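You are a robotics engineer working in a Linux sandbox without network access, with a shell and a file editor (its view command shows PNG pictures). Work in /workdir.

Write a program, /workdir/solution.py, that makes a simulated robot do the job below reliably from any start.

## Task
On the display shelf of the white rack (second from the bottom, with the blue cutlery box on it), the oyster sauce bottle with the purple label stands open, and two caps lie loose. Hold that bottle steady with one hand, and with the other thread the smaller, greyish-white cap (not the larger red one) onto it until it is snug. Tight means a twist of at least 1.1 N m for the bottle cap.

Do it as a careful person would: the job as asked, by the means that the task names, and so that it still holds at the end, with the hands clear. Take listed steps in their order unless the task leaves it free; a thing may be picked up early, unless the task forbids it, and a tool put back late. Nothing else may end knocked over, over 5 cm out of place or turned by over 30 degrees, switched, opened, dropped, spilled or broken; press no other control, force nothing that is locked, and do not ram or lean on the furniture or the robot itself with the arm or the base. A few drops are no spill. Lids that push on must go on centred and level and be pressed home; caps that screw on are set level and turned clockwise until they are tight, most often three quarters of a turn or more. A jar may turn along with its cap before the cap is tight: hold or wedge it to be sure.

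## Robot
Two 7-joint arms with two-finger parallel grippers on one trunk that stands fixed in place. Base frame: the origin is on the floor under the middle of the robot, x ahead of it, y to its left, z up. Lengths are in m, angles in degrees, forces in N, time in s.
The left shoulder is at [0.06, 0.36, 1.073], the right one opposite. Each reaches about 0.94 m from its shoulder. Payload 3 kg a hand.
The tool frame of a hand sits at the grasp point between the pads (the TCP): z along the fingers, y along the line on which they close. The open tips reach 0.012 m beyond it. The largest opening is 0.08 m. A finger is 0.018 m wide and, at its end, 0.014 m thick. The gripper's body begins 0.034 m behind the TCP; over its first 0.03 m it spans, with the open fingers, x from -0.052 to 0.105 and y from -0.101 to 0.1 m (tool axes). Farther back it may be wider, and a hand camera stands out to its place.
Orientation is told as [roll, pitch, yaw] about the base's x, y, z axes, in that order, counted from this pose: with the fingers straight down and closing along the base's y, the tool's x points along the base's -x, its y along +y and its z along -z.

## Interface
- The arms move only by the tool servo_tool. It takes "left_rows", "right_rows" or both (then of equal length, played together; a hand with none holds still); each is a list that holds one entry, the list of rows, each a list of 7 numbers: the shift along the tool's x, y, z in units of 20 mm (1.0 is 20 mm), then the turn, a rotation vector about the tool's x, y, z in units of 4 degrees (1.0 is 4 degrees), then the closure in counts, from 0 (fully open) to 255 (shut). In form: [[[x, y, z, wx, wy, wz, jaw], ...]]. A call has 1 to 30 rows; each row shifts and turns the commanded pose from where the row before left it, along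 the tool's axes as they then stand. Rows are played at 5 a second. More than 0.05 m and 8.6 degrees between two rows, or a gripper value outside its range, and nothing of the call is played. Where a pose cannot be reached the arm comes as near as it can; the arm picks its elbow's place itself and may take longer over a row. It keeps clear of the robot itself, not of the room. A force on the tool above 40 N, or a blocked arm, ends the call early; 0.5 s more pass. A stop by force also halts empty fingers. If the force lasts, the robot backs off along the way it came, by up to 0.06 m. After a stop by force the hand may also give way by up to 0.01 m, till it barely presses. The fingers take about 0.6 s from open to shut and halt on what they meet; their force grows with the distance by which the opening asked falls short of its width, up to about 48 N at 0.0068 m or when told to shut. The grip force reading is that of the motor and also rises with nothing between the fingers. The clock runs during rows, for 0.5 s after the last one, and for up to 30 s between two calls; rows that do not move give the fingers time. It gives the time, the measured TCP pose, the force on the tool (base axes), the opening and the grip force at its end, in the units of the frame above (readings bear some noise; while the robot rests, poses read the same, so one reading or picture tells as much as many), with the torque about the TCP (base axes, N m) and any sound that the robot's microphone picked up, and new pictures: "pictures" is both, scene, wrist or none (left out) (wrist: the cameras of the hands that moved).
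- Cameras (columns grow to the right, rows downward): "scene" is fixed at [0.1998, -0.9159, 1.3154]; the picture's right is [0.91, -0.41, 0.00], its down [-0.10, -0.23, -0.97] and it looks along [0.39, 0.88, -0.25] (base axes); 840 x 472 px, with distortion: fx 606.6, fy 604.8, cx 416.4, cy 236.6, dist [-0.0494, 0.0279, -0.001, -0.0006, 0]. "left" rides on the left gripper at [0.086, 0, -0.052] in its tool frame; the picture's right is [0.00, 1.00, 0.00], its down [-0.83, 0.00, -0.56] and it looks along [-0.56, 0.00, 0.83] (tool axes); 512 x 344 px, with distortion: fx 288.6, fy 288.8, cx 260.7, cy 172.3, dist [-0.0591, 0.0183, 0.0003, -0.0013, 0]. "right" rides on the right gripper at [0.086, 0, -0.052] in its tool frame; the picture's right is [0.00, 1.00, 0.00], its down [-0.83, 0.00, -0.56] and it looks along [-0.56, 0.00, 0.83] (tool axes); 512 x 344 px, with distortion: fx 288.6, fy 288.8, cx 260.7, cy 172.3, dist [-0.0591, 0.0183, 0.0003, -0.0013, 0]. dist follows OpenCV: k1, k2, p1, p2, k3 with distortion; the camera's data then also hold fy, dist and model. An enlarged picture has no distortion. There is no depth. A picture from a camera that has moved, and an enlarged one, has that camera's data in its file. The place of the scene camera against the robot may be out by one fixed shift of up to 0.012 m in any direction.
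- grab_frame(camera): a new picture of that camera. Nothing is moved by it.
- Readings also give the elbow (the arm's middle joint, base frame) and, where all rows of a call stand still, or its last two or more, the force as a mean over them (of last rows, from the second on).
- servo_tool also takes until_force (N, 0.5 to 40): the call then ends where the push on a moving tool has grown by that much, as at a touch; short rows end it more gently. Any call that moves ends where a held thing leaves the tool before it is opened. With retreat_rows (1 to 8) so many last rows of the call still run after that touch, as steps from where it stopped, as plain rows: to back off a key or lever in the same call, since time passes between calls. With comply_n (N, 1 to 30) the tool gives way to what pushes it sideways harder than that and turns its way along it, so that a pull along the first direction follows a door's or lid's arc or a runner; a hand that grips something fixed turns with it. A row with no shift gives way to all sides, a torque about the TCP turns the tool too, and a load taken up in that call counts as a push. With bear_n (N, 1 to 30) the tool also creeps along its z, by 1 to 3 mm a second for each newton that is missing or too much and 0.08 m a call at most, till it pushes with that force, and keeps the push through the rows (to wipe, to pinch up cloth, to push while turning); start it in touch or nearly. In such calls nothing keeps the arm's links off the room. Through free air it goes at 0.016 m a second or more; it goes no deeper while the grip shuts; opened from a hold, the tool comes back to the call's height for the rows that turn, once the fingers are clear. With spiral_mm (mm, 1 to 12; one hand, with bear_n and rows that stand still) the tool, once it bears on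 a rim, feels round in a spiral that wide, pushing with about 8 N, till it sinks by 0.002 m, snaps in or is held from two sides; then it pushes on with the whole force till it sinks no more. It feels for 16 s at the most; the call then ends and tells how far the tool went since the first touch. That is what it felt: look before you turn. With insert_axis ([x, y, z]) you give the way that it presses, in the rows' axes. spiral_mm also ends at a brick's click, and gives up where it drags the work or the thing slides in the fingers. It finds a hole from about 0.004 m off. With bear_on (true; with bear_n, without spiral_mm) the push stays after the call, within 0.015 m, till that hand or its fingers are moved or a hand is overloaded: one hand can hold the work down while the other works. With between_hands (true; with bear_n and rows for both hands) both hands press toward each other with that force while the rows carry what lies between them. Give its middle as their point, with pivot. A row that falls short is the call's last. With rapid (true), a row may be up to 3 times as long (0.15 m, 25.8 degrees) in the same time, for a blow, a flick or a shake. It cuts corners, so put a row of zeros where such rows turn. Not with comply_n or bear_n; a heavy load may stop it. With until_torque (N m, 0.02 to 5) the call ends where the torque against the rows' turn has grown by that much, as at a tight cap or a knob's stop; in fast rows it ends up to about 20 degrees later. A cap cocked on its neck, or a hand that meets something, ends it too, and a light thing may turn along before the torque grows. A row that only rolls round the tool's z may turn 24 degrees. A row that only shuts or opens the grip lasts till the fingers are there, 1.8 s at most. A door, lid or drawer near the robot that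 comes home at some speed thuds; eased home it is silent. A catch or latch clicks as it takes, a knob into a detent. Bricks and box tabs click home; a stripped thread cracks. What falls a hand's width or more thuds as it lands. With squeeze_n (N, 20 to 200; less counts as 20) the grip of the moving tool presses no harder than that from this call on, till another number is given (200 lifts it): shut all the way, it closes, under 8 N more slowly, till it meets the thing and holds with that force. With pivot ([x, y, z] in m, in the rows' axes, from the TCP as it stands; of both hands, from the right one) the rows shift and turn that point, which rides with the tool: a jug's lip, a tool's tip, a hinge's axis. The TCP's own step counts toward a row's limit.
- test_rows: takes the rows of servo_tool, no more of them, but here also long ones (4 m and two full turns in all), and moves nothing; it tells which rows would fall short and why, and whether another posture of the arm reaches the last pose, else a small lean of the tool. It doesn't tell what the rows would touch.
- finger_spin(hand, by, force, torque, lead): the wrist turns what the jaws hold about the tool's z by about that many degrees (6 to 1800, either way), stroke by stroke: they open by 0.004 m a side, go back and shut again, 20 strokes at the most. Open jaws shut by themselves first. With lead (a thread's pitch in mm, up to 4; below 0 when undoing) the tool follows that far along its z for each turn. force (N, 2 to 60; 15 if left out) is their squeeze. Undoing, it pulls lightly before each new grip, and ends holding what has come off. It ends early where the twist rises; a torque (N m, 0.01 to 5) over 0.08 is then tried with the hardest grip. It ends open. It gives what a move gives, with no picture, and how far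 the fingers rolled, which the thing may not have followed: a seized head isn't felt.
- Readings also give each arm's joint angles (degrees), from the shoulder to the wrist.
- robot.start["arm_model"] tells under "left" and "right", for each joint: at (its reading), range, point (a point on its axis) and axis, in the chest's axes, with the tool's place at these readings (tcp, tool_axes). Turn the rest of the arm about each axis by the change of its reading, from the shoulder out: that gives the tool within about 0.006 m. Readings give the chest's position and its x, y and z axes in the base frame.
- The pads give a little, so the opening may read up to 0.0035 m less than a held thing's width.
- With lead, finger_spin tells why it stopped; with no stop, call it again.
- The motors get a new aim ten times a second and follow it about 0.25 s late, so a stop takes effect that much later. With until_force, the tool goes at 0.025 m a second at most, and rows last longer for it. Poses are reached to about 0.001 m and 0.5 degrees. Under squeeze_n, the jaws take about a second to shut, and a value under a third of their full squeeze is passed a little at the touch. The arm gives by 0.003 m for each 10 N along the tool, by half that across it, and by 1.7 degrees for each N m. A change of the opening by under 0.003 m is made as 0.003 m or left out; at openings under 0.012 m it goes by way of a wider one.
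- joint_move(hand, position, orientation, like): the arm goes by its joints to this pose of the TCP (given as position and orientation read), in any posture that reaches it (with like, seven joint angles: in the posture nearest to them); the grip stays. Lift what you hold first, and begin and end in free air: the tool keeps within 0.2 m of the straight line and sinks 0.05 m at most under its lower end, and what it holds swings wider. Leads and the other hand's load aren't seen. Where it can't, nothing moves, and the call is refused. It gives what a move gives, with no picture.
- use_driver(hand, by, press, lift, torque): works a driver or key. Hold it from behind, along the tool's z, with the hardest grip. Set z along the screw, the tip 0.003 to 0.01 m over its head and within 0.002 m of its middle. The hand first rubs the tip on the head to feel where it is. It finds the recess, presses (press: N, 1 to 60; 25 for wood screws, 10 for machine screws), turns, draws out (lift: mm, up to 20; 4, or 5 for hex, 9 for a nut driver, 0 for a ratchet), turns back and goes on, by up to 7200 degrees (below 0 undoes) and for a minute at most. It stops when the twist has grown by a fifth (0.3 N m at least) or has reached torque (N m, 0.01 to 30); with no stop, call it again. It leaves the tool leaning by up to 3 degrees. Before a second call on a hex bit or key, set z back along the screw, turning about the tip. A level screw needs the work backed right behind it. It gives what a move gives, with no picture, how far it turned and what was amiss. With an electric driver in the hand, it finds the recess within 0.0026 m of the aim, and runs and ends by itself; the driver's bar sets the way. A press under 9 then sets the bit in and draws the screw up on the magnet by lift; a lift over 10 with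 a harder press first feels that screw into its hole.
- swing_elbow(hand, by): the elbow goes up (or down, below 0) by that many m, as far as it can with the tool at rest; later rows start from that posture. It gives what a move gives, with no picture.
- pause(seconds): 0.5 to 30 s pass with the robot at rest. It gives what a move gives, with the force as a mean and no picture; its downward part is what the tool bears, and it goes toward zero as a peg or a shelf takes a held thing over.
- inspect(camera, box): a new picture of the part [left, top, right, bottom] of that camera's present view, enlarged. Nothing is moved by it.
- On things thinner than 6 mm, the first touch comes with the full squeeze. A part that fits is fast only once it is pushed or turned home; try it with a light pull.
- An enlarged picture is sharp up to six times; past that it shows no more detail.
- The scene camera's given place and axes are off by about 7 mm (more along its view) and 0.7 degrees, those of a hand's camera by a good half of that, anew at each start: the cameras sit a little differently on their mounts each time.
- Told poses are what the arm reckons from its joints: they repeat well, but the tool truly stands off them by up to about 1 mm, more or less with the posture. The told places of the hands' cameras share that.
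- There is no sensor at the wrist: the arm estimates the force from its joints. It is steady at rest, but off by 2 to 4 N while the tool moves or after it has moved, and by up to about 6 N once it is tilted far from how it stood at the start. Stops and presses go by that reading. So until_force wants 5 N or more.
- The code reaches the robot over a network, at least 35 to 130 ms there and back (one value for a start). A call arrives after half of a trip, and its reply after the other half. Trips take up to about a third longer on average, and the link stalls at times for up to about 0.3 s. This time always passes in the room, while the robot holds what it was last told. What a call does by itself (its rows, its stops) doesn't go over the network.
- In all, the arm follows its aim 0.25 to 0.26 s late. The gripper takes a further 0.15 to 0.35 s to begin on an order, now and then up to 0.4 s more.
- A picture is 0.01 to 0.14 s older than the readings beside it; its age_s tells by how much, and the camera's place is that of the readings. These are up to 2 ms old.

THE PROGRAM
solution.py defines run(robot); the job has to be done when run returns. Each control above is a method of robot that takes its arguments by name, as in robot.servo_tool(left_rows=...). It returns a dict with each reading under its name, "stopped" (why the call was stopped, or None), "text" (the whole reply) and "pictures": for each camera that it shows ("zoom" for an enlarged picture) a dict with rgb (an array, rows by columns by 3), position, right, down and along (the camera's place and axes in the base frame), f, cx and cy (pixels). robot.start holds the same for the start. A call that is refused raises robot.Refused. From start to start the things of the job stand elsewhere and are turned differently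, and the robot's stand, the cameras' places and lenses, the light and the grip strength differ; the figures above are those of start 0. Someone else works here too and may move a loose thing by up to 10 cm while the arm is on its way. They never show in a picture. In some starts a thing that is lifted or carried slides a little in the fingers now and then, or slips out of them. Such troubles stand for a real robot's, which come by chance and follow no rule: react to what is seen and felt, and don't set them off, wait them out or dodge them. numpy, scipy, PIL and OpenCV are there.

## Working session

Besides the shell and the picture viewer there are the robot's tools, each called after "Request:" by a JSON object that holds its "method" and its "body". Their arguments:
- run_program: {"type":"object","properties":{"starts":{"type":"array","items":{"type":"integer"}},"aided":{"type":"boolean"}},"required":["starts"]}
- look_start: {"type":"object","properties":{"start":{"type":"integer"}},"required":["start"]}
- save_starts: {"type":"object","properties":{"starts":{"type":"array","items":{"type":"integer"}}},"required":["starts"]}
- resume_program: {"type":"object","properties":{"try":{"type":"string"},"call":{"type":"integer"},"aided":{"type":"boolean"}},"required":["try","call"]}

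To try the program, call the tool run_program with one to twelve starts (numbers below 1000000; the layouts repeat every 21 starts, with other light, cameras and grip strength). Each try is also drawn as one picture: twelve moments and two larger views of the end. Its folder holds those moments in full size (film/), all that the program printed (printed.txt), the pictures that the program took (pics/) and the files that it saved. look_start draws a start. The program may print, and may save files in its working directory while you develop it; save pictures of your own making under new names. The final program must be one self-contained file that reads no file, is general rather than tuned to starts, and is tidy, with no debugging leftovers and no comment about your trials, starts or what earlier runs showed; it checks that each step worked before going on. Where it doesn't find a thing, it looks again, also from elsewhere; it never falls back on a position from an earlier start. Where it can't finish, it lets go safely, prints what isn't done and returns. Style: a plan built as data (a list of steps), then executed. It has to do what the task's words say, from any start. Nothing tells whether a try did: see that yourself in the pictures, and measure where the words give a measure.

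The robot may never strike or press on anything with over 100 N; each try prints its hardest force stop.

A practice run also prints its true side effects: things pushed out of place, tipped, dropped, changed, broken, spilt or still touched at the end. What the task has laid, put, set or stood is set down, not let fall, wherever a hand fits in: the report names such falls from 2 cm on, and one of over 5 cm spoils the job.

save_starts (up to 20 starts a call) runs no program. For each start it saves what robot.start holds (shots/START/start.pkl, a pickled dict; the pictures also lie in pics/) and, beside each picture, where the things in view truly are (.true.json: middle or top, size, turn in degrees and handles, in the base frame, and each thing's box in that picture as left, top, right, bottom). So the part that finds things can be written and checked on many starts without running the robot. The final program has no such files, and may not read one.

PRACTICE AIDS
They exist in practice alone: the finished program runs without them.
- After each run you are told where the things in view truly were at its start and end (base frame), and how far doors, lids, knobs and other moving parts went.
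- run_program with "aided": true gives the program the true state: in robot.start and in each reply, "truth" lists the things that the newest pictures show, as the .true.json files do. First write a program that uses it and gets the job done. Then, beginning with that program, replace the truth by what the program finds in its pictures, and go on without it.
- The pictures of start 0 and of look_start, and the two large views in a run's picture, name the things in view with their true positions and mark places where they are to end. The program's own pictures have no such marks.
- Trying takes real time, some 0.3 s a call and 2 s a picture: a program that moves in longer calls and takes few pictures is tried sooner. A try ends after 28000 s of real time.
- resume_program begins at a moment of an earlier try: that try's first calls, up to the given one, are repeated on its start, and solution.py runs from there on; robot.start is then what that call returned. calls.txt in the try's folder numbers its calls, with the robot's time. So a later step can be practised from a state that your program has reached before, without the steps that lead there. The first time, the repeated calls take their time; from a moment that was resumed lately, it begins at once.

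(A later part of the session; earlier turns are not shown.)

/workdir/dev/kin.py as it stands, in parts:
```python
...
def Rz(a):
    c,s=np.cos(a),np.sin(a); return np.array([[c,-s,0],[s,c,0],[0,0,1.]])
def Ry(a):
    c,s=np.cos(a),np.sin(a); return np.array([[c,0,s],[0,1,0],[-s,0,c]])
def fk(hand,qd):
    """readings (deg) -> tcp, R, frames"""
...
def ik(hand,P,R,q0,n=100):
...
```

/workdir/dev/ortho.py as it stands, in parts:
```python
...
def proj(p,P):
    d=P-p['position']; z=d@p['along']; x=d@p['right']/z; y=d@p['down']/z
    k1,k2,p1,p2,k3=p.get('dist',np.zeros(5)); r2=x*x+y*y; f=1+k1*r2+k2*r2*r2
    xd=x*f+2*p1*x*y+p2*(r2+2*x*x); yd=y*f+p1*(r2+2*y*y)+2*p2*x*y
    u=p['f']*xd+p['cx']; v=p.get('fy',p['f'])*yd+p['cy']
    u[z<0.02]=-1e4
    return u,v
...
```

View /workdir/dev/m.png

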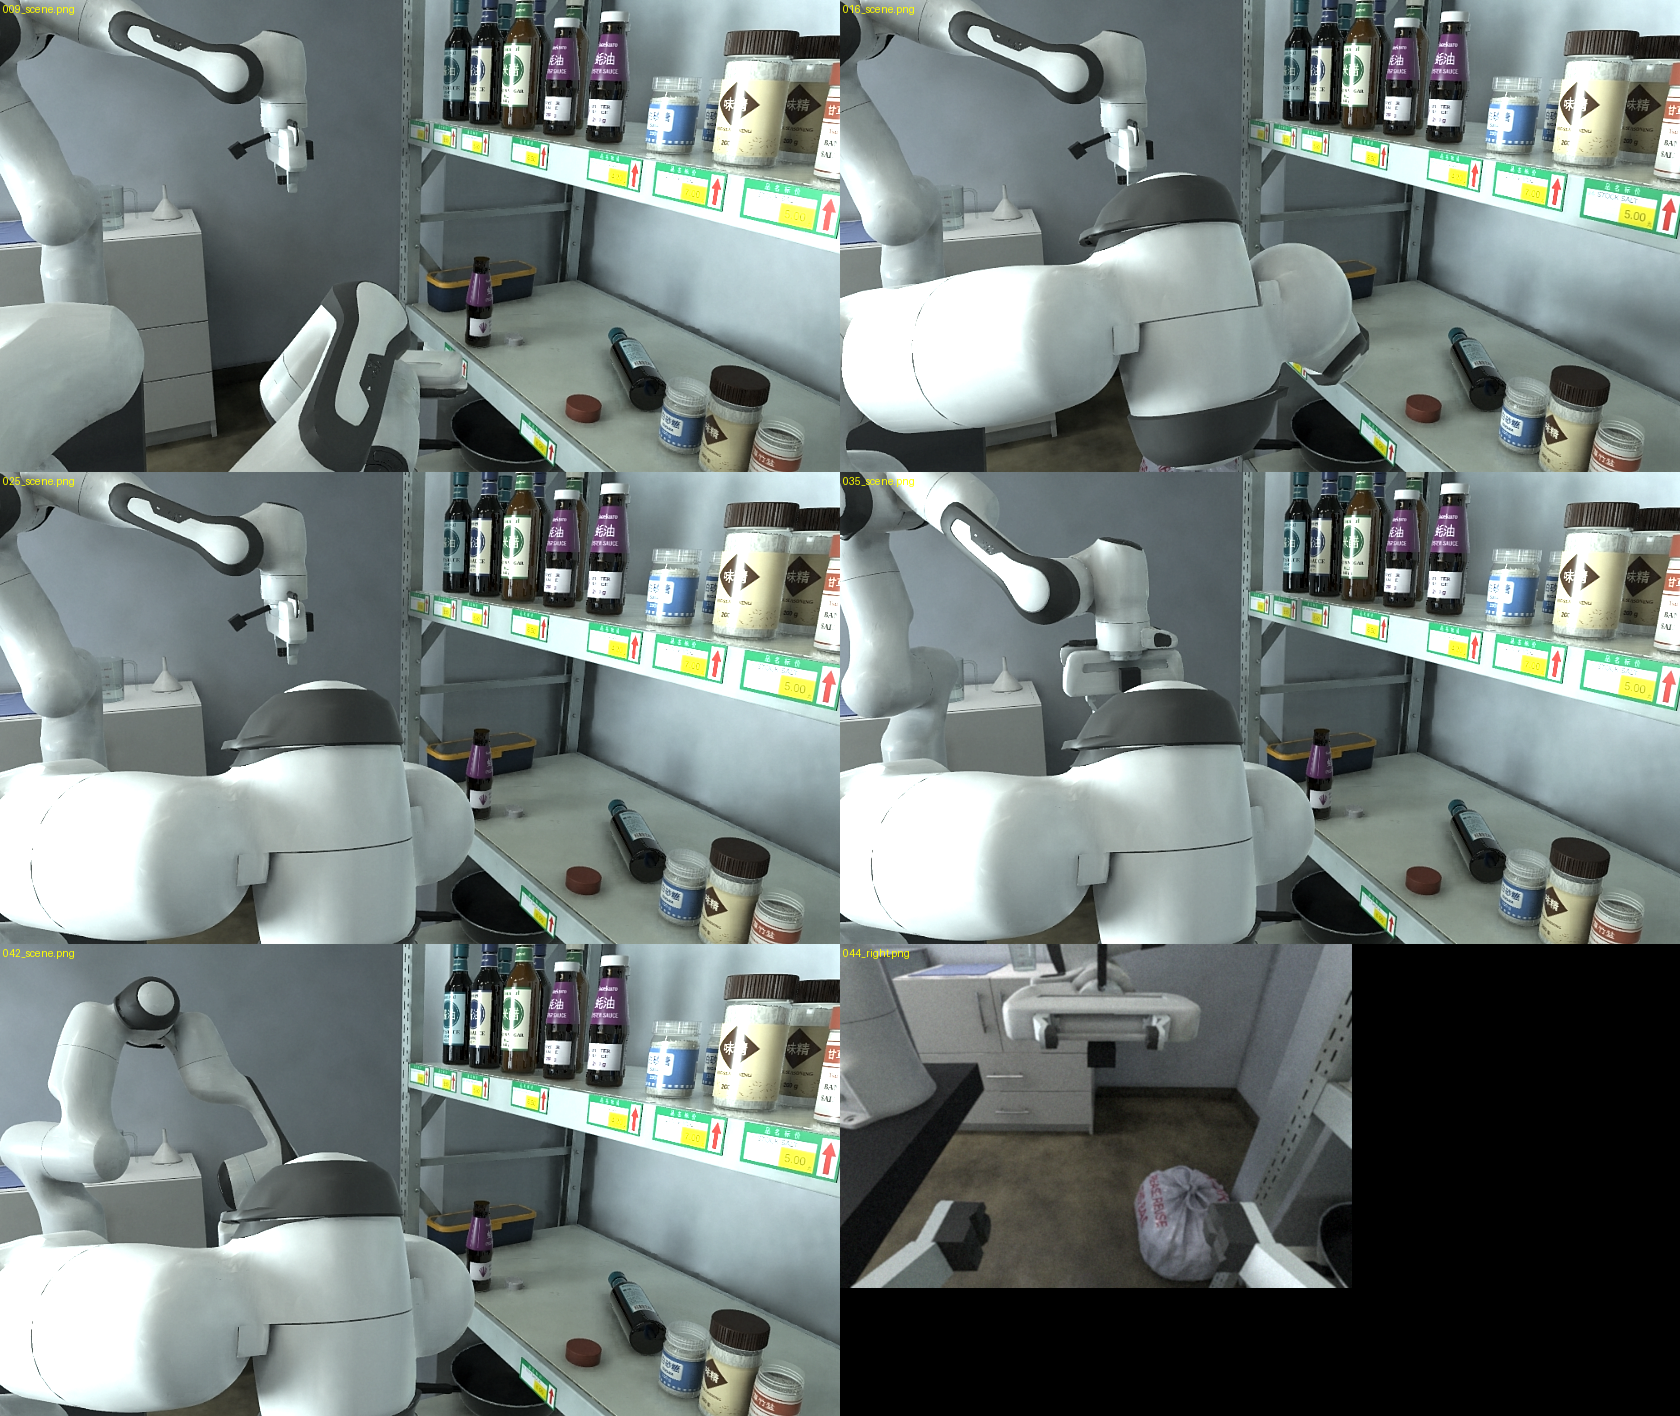

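```bash
cd /workdir/dev; cat > ns.py <<'E'
from kin import *
import pickle,sys
log=pickle.load(open(sys.argv[1],'rb'))
for tag,h,q0,q1,rows in log:
    q0=np.array(q0);q1=np.array(q1)
    Pa,Ra,_,_=fk(h,q0);Pb,Rb,_,_=fk(h,q1); rv=Rot.from_matrix(Ra.T@Rb).as_rotvec()
    q=q0.copy()
    for t in np.linspace(0,1,11)[1:]:
        q,e=ik(h,Pa+(Pb-Pa)*t,Ra@Rot.from_rotvec(rv*t).as_matrix(),q)
    d=q1-q
    if np.abs(d).max()>0.0: print(tag,h[0],q0.round(),'step %.0f'%np.abs(q1-q0).max(),'dev',d.round(1))
E
python3 ns.py ../runs/004_start0/log.pkl
```

```text
down r [ 12.  -3.   5. 104.   0.  79.  18.] step 13 dev [ 0.  0. -0. -0. -0.  0.  0.]
down r [ 12.  -9.   4. 117.   1.  72.  16.] step 12 dev [-0.1 -0.   0.1 -0.   0.   0.  -0. ]
down r [ 11. -14.   3. 129.   1.  65.  14.] step 11 dev [-0.1 -0.   0.1 -0.   0.   0.  -0. ]
down r [ 10. -18.   2. 140.   1.  58.  12.] step 10 dev [-0. -0.  0. -0.  0.  0. -0.]
down r [  9. -21.   1. 149.   0.  51.  10.] step 3 dev [-0.  0.  0. -0.  0. -0. -0.]
in r [-94.  96.  76. 159.  22.  -1.  52.] step 79 dev [   2.5   -2.5   17.2  -14.2  124.6   10.8 -108.1]
in r [-79.  96.  86. 139. 102.  -2. -19.] step 16 dev [ 0.4 -4.  -0.8  1.  -1.5  3.2  4.1]
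in r [-68.  81.  81. 132. 117.  14. -25.] step 8 dev [ 0.1 -0.5 -0.1  0.1 -0.1  0.4  0.5]
in2 r [-61.  77.  79. 127. 125.  19. -30.] step 11 dev [-0.1  0.6  0.2 -0.1  0.1 -0.4 -0.7]
in2 r [-51.  74.  76. 118. 136.  24. -36.] step 7 dev [ 0.2 -0.7 -0.3  0.1 -0.1  0.4  0.7]
out r [-45.  72.  73. 112. 143.  28. -38.] step 12 dev [-0.   0.2  0.1 -0.   0.  -0.1 -0.2]
out r [-52.  76.  76. 120. 130.  23. -33.] step 13 dev [-0.1  0.7  0.2 -0.1  0.1 -0.5 -0.5]
out r [-59.  81.  77. 128. 117.  18. -27.] step 18 dev [ 1.  -4.2 -1.   0.3  1.1  3.7  1.2]
out r [-66.  81.  76. 138.  99.  17. -12.] step 6 dev [ 0.  -0.1 -0.   0.   0.1  0.1  0. ]
side2 r [-68.  80.  75. 141.  93.  18.  -8.] step 7 dev [-0.1  0.4  0.1  0.  -0.3 -0.4  0. ]
side2 r [-62.  79.  75. 142.  86.  18.  -1.] step 7 dev [ 0.1 -0.3 -0.1 -0.   0.2  0.3 -0.1]
side2 r [-56.  77.  75. 142.  81.  20.   5.] step 2 dev [ 0. -0. -0. -0.  0.  0. -0.]
left l [  5. -25.   8. 137.   4.  68.  11.] step 5 dev [-0. -0.  0. -0.  0.  0. -0.]
left l [  8. -30.  11. 143.   6.  67.  15.] step 3 dev [ 0.1  0.  -0.1  0.  -0.  -0.   0. ]
leftlook l [ 10. -33.  14. 145.   8.  67.  18.] step 13 dev [ 0.  0. -0.  0. -0. -0.  0.]
leftlook l [ 14. -30.  13. 144.   7.  65.   5.] step 13 dev [ 0.  0. -0.  0. -0. -0.  0.]
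leftlook l [ 18. -26.  12. 143.   6.  63.  -8.] step 14 dev [-0. -0.  0. -0.  0.  0. -0.]
leftlook l [ 21. -23.  11. 142.   5.  61. -22.] step 14 dev [ 0.  0. -0.  0. -0. -0.  0.]
leftlook l [ 24. -19.  10. 140.   4.  59. -35.] step 14 dev [ 0.  0. -0.  0. -0. -0.  0.]
leftlook l [ 27. -16.  10. 138.   3.  57. -49.] step 5 dev [-0. -0.  0. -0.  0.  0. -0.]
leftback l [ 28. -14.   9. 138.   3.  57. -55.] step 7 dev [ 0.  0. -0.  0. -0. -0.  0.]
leftback l [ 26. -19.   6. 145.   2.  54. -60.] step 6 dev [-0. -0.  0. -0.  0.  0. -0.]
leftback l [ 23. -22.   2. 151.   1.  52. -66.] step 6 dev [ 0. -0. -0. -0. -0.  0.  0.]
l2 l [-51.  26.  41. 149.  75.  76.  15.] step 12 dev [ 0.3 -0.1 -0.2 -0.   0.1  0.2 -0. ]
l2 l [-54.  31.  42. 147.  73.  88.  14.] step 4 dev [ 0.1 -0.1 -0.1 -0.   0.   0.1 -0. ]
l3 l [-55.  33.  42. 147.  73.  92.  13.] step 17 dev [ 0.3 -0.2 -0.3  0.   0.1  0.2  0. ]
l3 l [-52.  27.  47. 148.  90.  84.  13.] step 18 dev [-0.9  0.5  0.9 -0.  -0.2 -0.5 -0.1]
l3 l [-49.  23.  54. 148. 108.  73.  12.] step 18 dev [ 0.3 -0.2 -0.3  0.   0.1  0.2  0.1]
r3 r [-53.  76.  74. 142.  79.  21.   7.] step 10 dev [-0.1  0.5  0.1  0.  -0.4 -0.5  0.1]
r3 r [-63.  72.  78. 147.  81.  18.   9.] step 10 dev [ 0.1 -0.4 -0.  -0.   0.3  0.4 -0.1]
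r3 r [-73.  66.  82. 151.  81.  17.  14.] step 10 dev [ 0.  -0.2 -0.  -0.   0.2  0.2 -0.1]
r3 r [-84.  60.  87. 154.  79.  18.  22.] step 10 dev [-0.  -0.1  0.  -0.   0.1  0.1 -0. ]
r3 r [-94.  54.  92. 156.  75.  19.  30.] step 10 dev [-0. -0.  0. -0.  0.  0. -0.]
r3 r [-104.   48.   97.  156.   71.   21.   38.] step 3 dev [ 0.   0.1 -0.   0.  -0.1 -0.   0. ]
r4 r [-107.   47.   98.  156.   70.   21.   40.] step 37 dev [-0.6 -1.6  0.5  0.4 -0.9  1.5  1.7]
r4 r [-101.   46.  102.  151.  107.    5.   20.] step 28 dev [ 0.  0. -0. -0.  0. -0. -0.]
r4 r [-103.   24.  109.  146.  135.    8.   16.] step 22 dev [ 0.1  0.  -0.1 -0.   0.1 -0.  -0.1]
r4 r [-109.    8.  118.  140.  158.    3.   15.] step 43 dev [-20.4  -0.1  20.8   0.2  -1.3   0.1   2.7]
r5 r [-151.    1.  161.  136.  163.   -2.   21.] step 94 dev [-0.5  0.   0.5  0.  -0.  -0.   0. ]
r5 r [-142.   -0.  164.  146.   74.   -6.  115.] step 75 dev [ 79.6 -44.3 -74.9  -8.2  76.   33.8   0.3]
```

```bash
cd /workdir/dev; cat > sph.py <<'E'
from kin import *
import pickle, cv2
from ortho_p import proj
def frames(hand,qd):
    m=1 if hand=='right' else -1
    q=np.radians(qd); S=np.array([.06,-.36*m,1.073])
    R1=Rz(m*q[0]); R2=R1@Ry(q[1]); R3=R2@Rz(m*q[2]); E=S+R3@[.0825,0,.316]
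    R4=R3@Ry(q[3]); W=E+R4@[-.0825,0,.384]; R5=R4@Rz(m*q[4]); R6=R5@Ry(q[5]); F=W+R6@[-.088,0,0]; R7=R6@Rz(m*q[6])
    return [(S,R1),(S,R2),(E,R3),(E,R4),(W,R5),(W,R6),(F+.207*R7[:,2],R7)]
SP=[(0,0,-.07,0,.062),(0,0,0,-.12,.062),(0,0,0,-.2,.065),(0,0,0,-.28,.08),
(1,0,0,0,.062),(1,0,.07,0,.062),(1,0,0,.08,.062),(1,0,0,.16,.06),
(2,-.0825,0,-.09,.06),(2,-.04,-.03,-.04,.06),(2,0,-.06,0,.058),
(3,0,0,0,.058),(3,0,.06,0,.058),(3,-.05,.03,.05,.06),(3,-.0825,0,.1,.06),
(4,0,0,-.22,.06),(4,0,-.04,-.17,.05),(4,0,-.08,-.12,.036),(4,0,-.09,-.07,.04),(4,0,-.08,0,.052),(4,0,-.03,0,.052),
(5,0,0,0,.055),(5,-.045,0,-.01,.05),(5,-.088,0,-.035,.05),(5,-.088,0,.02,.048),
(6,0,0,-.135,.048),(6,0,-.062,-.125,.028),(6,.086,0,-.052,.024),(6,.055,0,-.08,.012),(6,-.036,0,-.056,.022)]
SP+=[(6,0,y,z,.027) for y in np.linspace(-.078,.078,6) for z in (-.058,-.08)]
if __name__=='__main__':
    from PIL import Image
    import json
    def ov(p,arms):
        im=np.clip(p['rgb']*1.3,0,255).astype('u1').copy()
        for h,q in arms.items():
            fr=frames(h,q)
            for k,x,y,z,r in SP:
                c=fr[k][0]+fr[k][1]@[x,y,z]; u,v=proj(p,c[None]); d=(c-p['position'])@p['along']
                if d>.1: cv2.circle(im,(int(u[0]),int(v[0])),int(p['f']*r/d),(255,255,0) if h=='left' else (0,255,255),1)
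        return im
    ims=[]
    for s in (10,0,9,7):
        st=pickle.load(open(f'../shots/{s}/start.pkl','rb'))
        ims.append(ov(st['pictures']['scene'],{h:st[h+'_joint angles'] for h in (['left'] if s!=7 else ['left','right'])}))
    Image.fromarray(np.vstack([np.hstack(ims[:2]),np.hstack(ims[2:])])).save('m.png')
E
sed -n '/^def proj/,/return u,v/p' ortho.py | sed '1i import numpy as np' > ortho_p.py; python3 sph.py
```

```text
(no output)
```

View /workdir/dev/m.png

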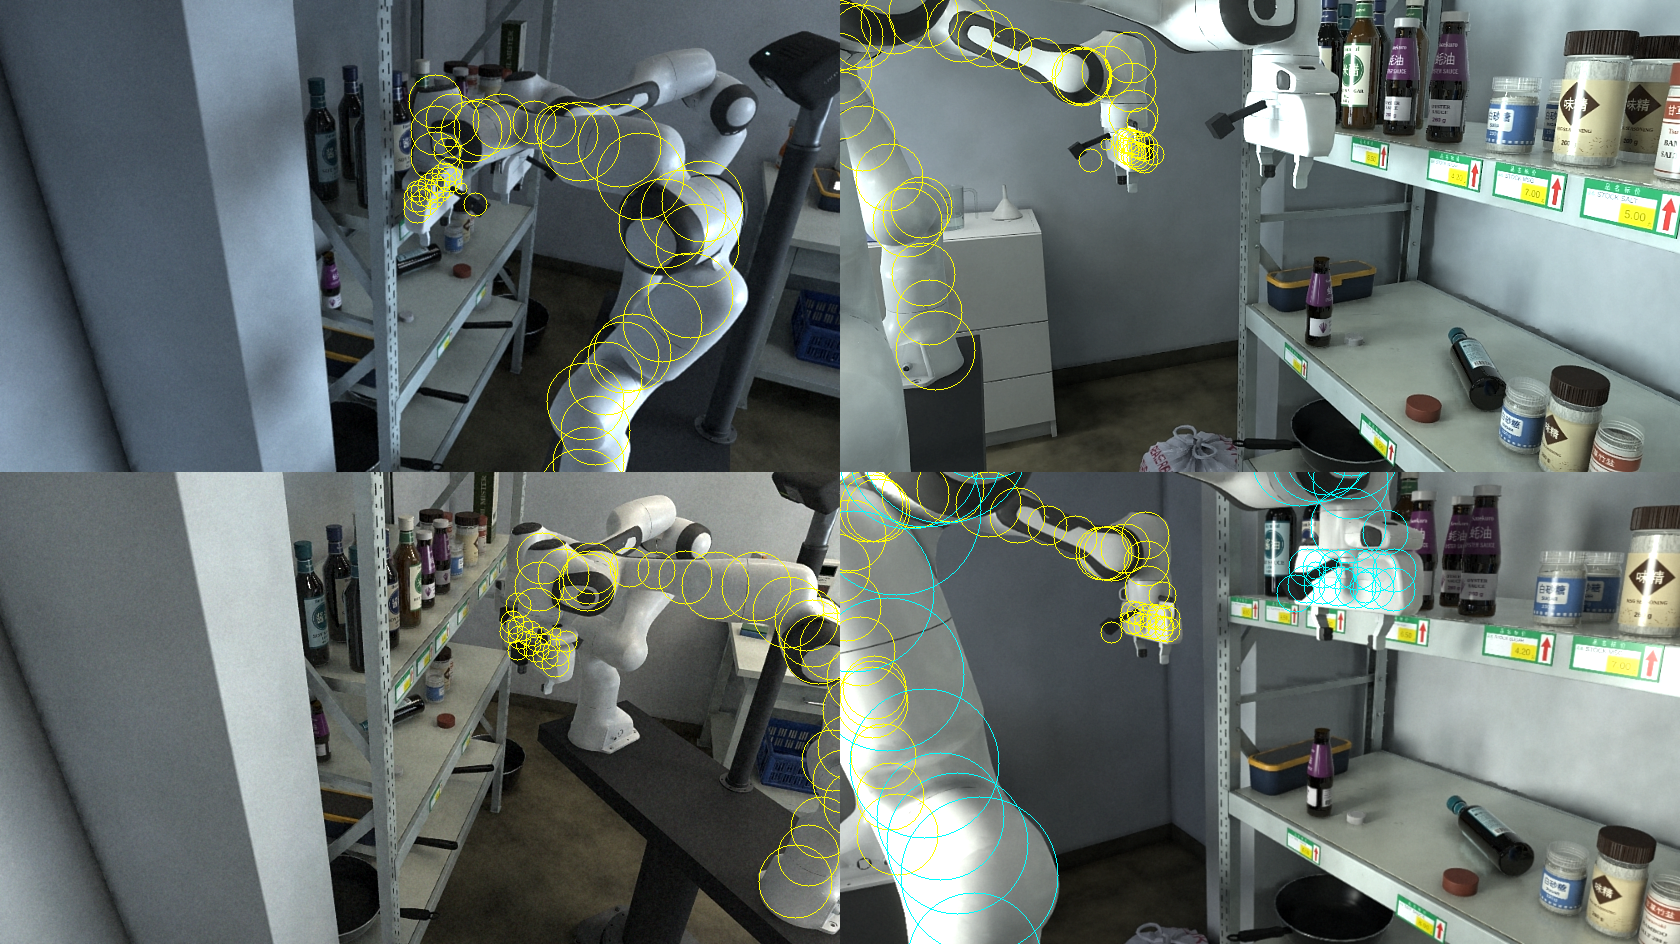

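```bash
cd /workdir/dev; python3 - <<'E'
s=open('sph.py').read()
s=s.replace("SP=[(0,0,-.07,0,.062)","SP=[(0,0,.07,0,.062)").replace("(1,0,.07,0,.062)","(1,0,-.07,0,.062)")
s=s.replace("(6,.086,0,-.052,.024),(6,.055,0,-.08,.012)","(6,.098,0,-.069,.026),(6,.06,0,-.09,.014),(6,0,.065,-.115,.022)")
s=s.replace("@[x,y,z]","@[x,y*(1 if h=='right' else -1),z]")
s=s.replace("for s in (10,0,9,7):","for s in (10,0,2,14):").replace("(['left'] if s!=7 else ['left','right'])","(['left'] if s in (10,2) else ['left','right'])")
open('sph.py','w').write(s)
E
python3 sph.py
```

```text
(no output)
```

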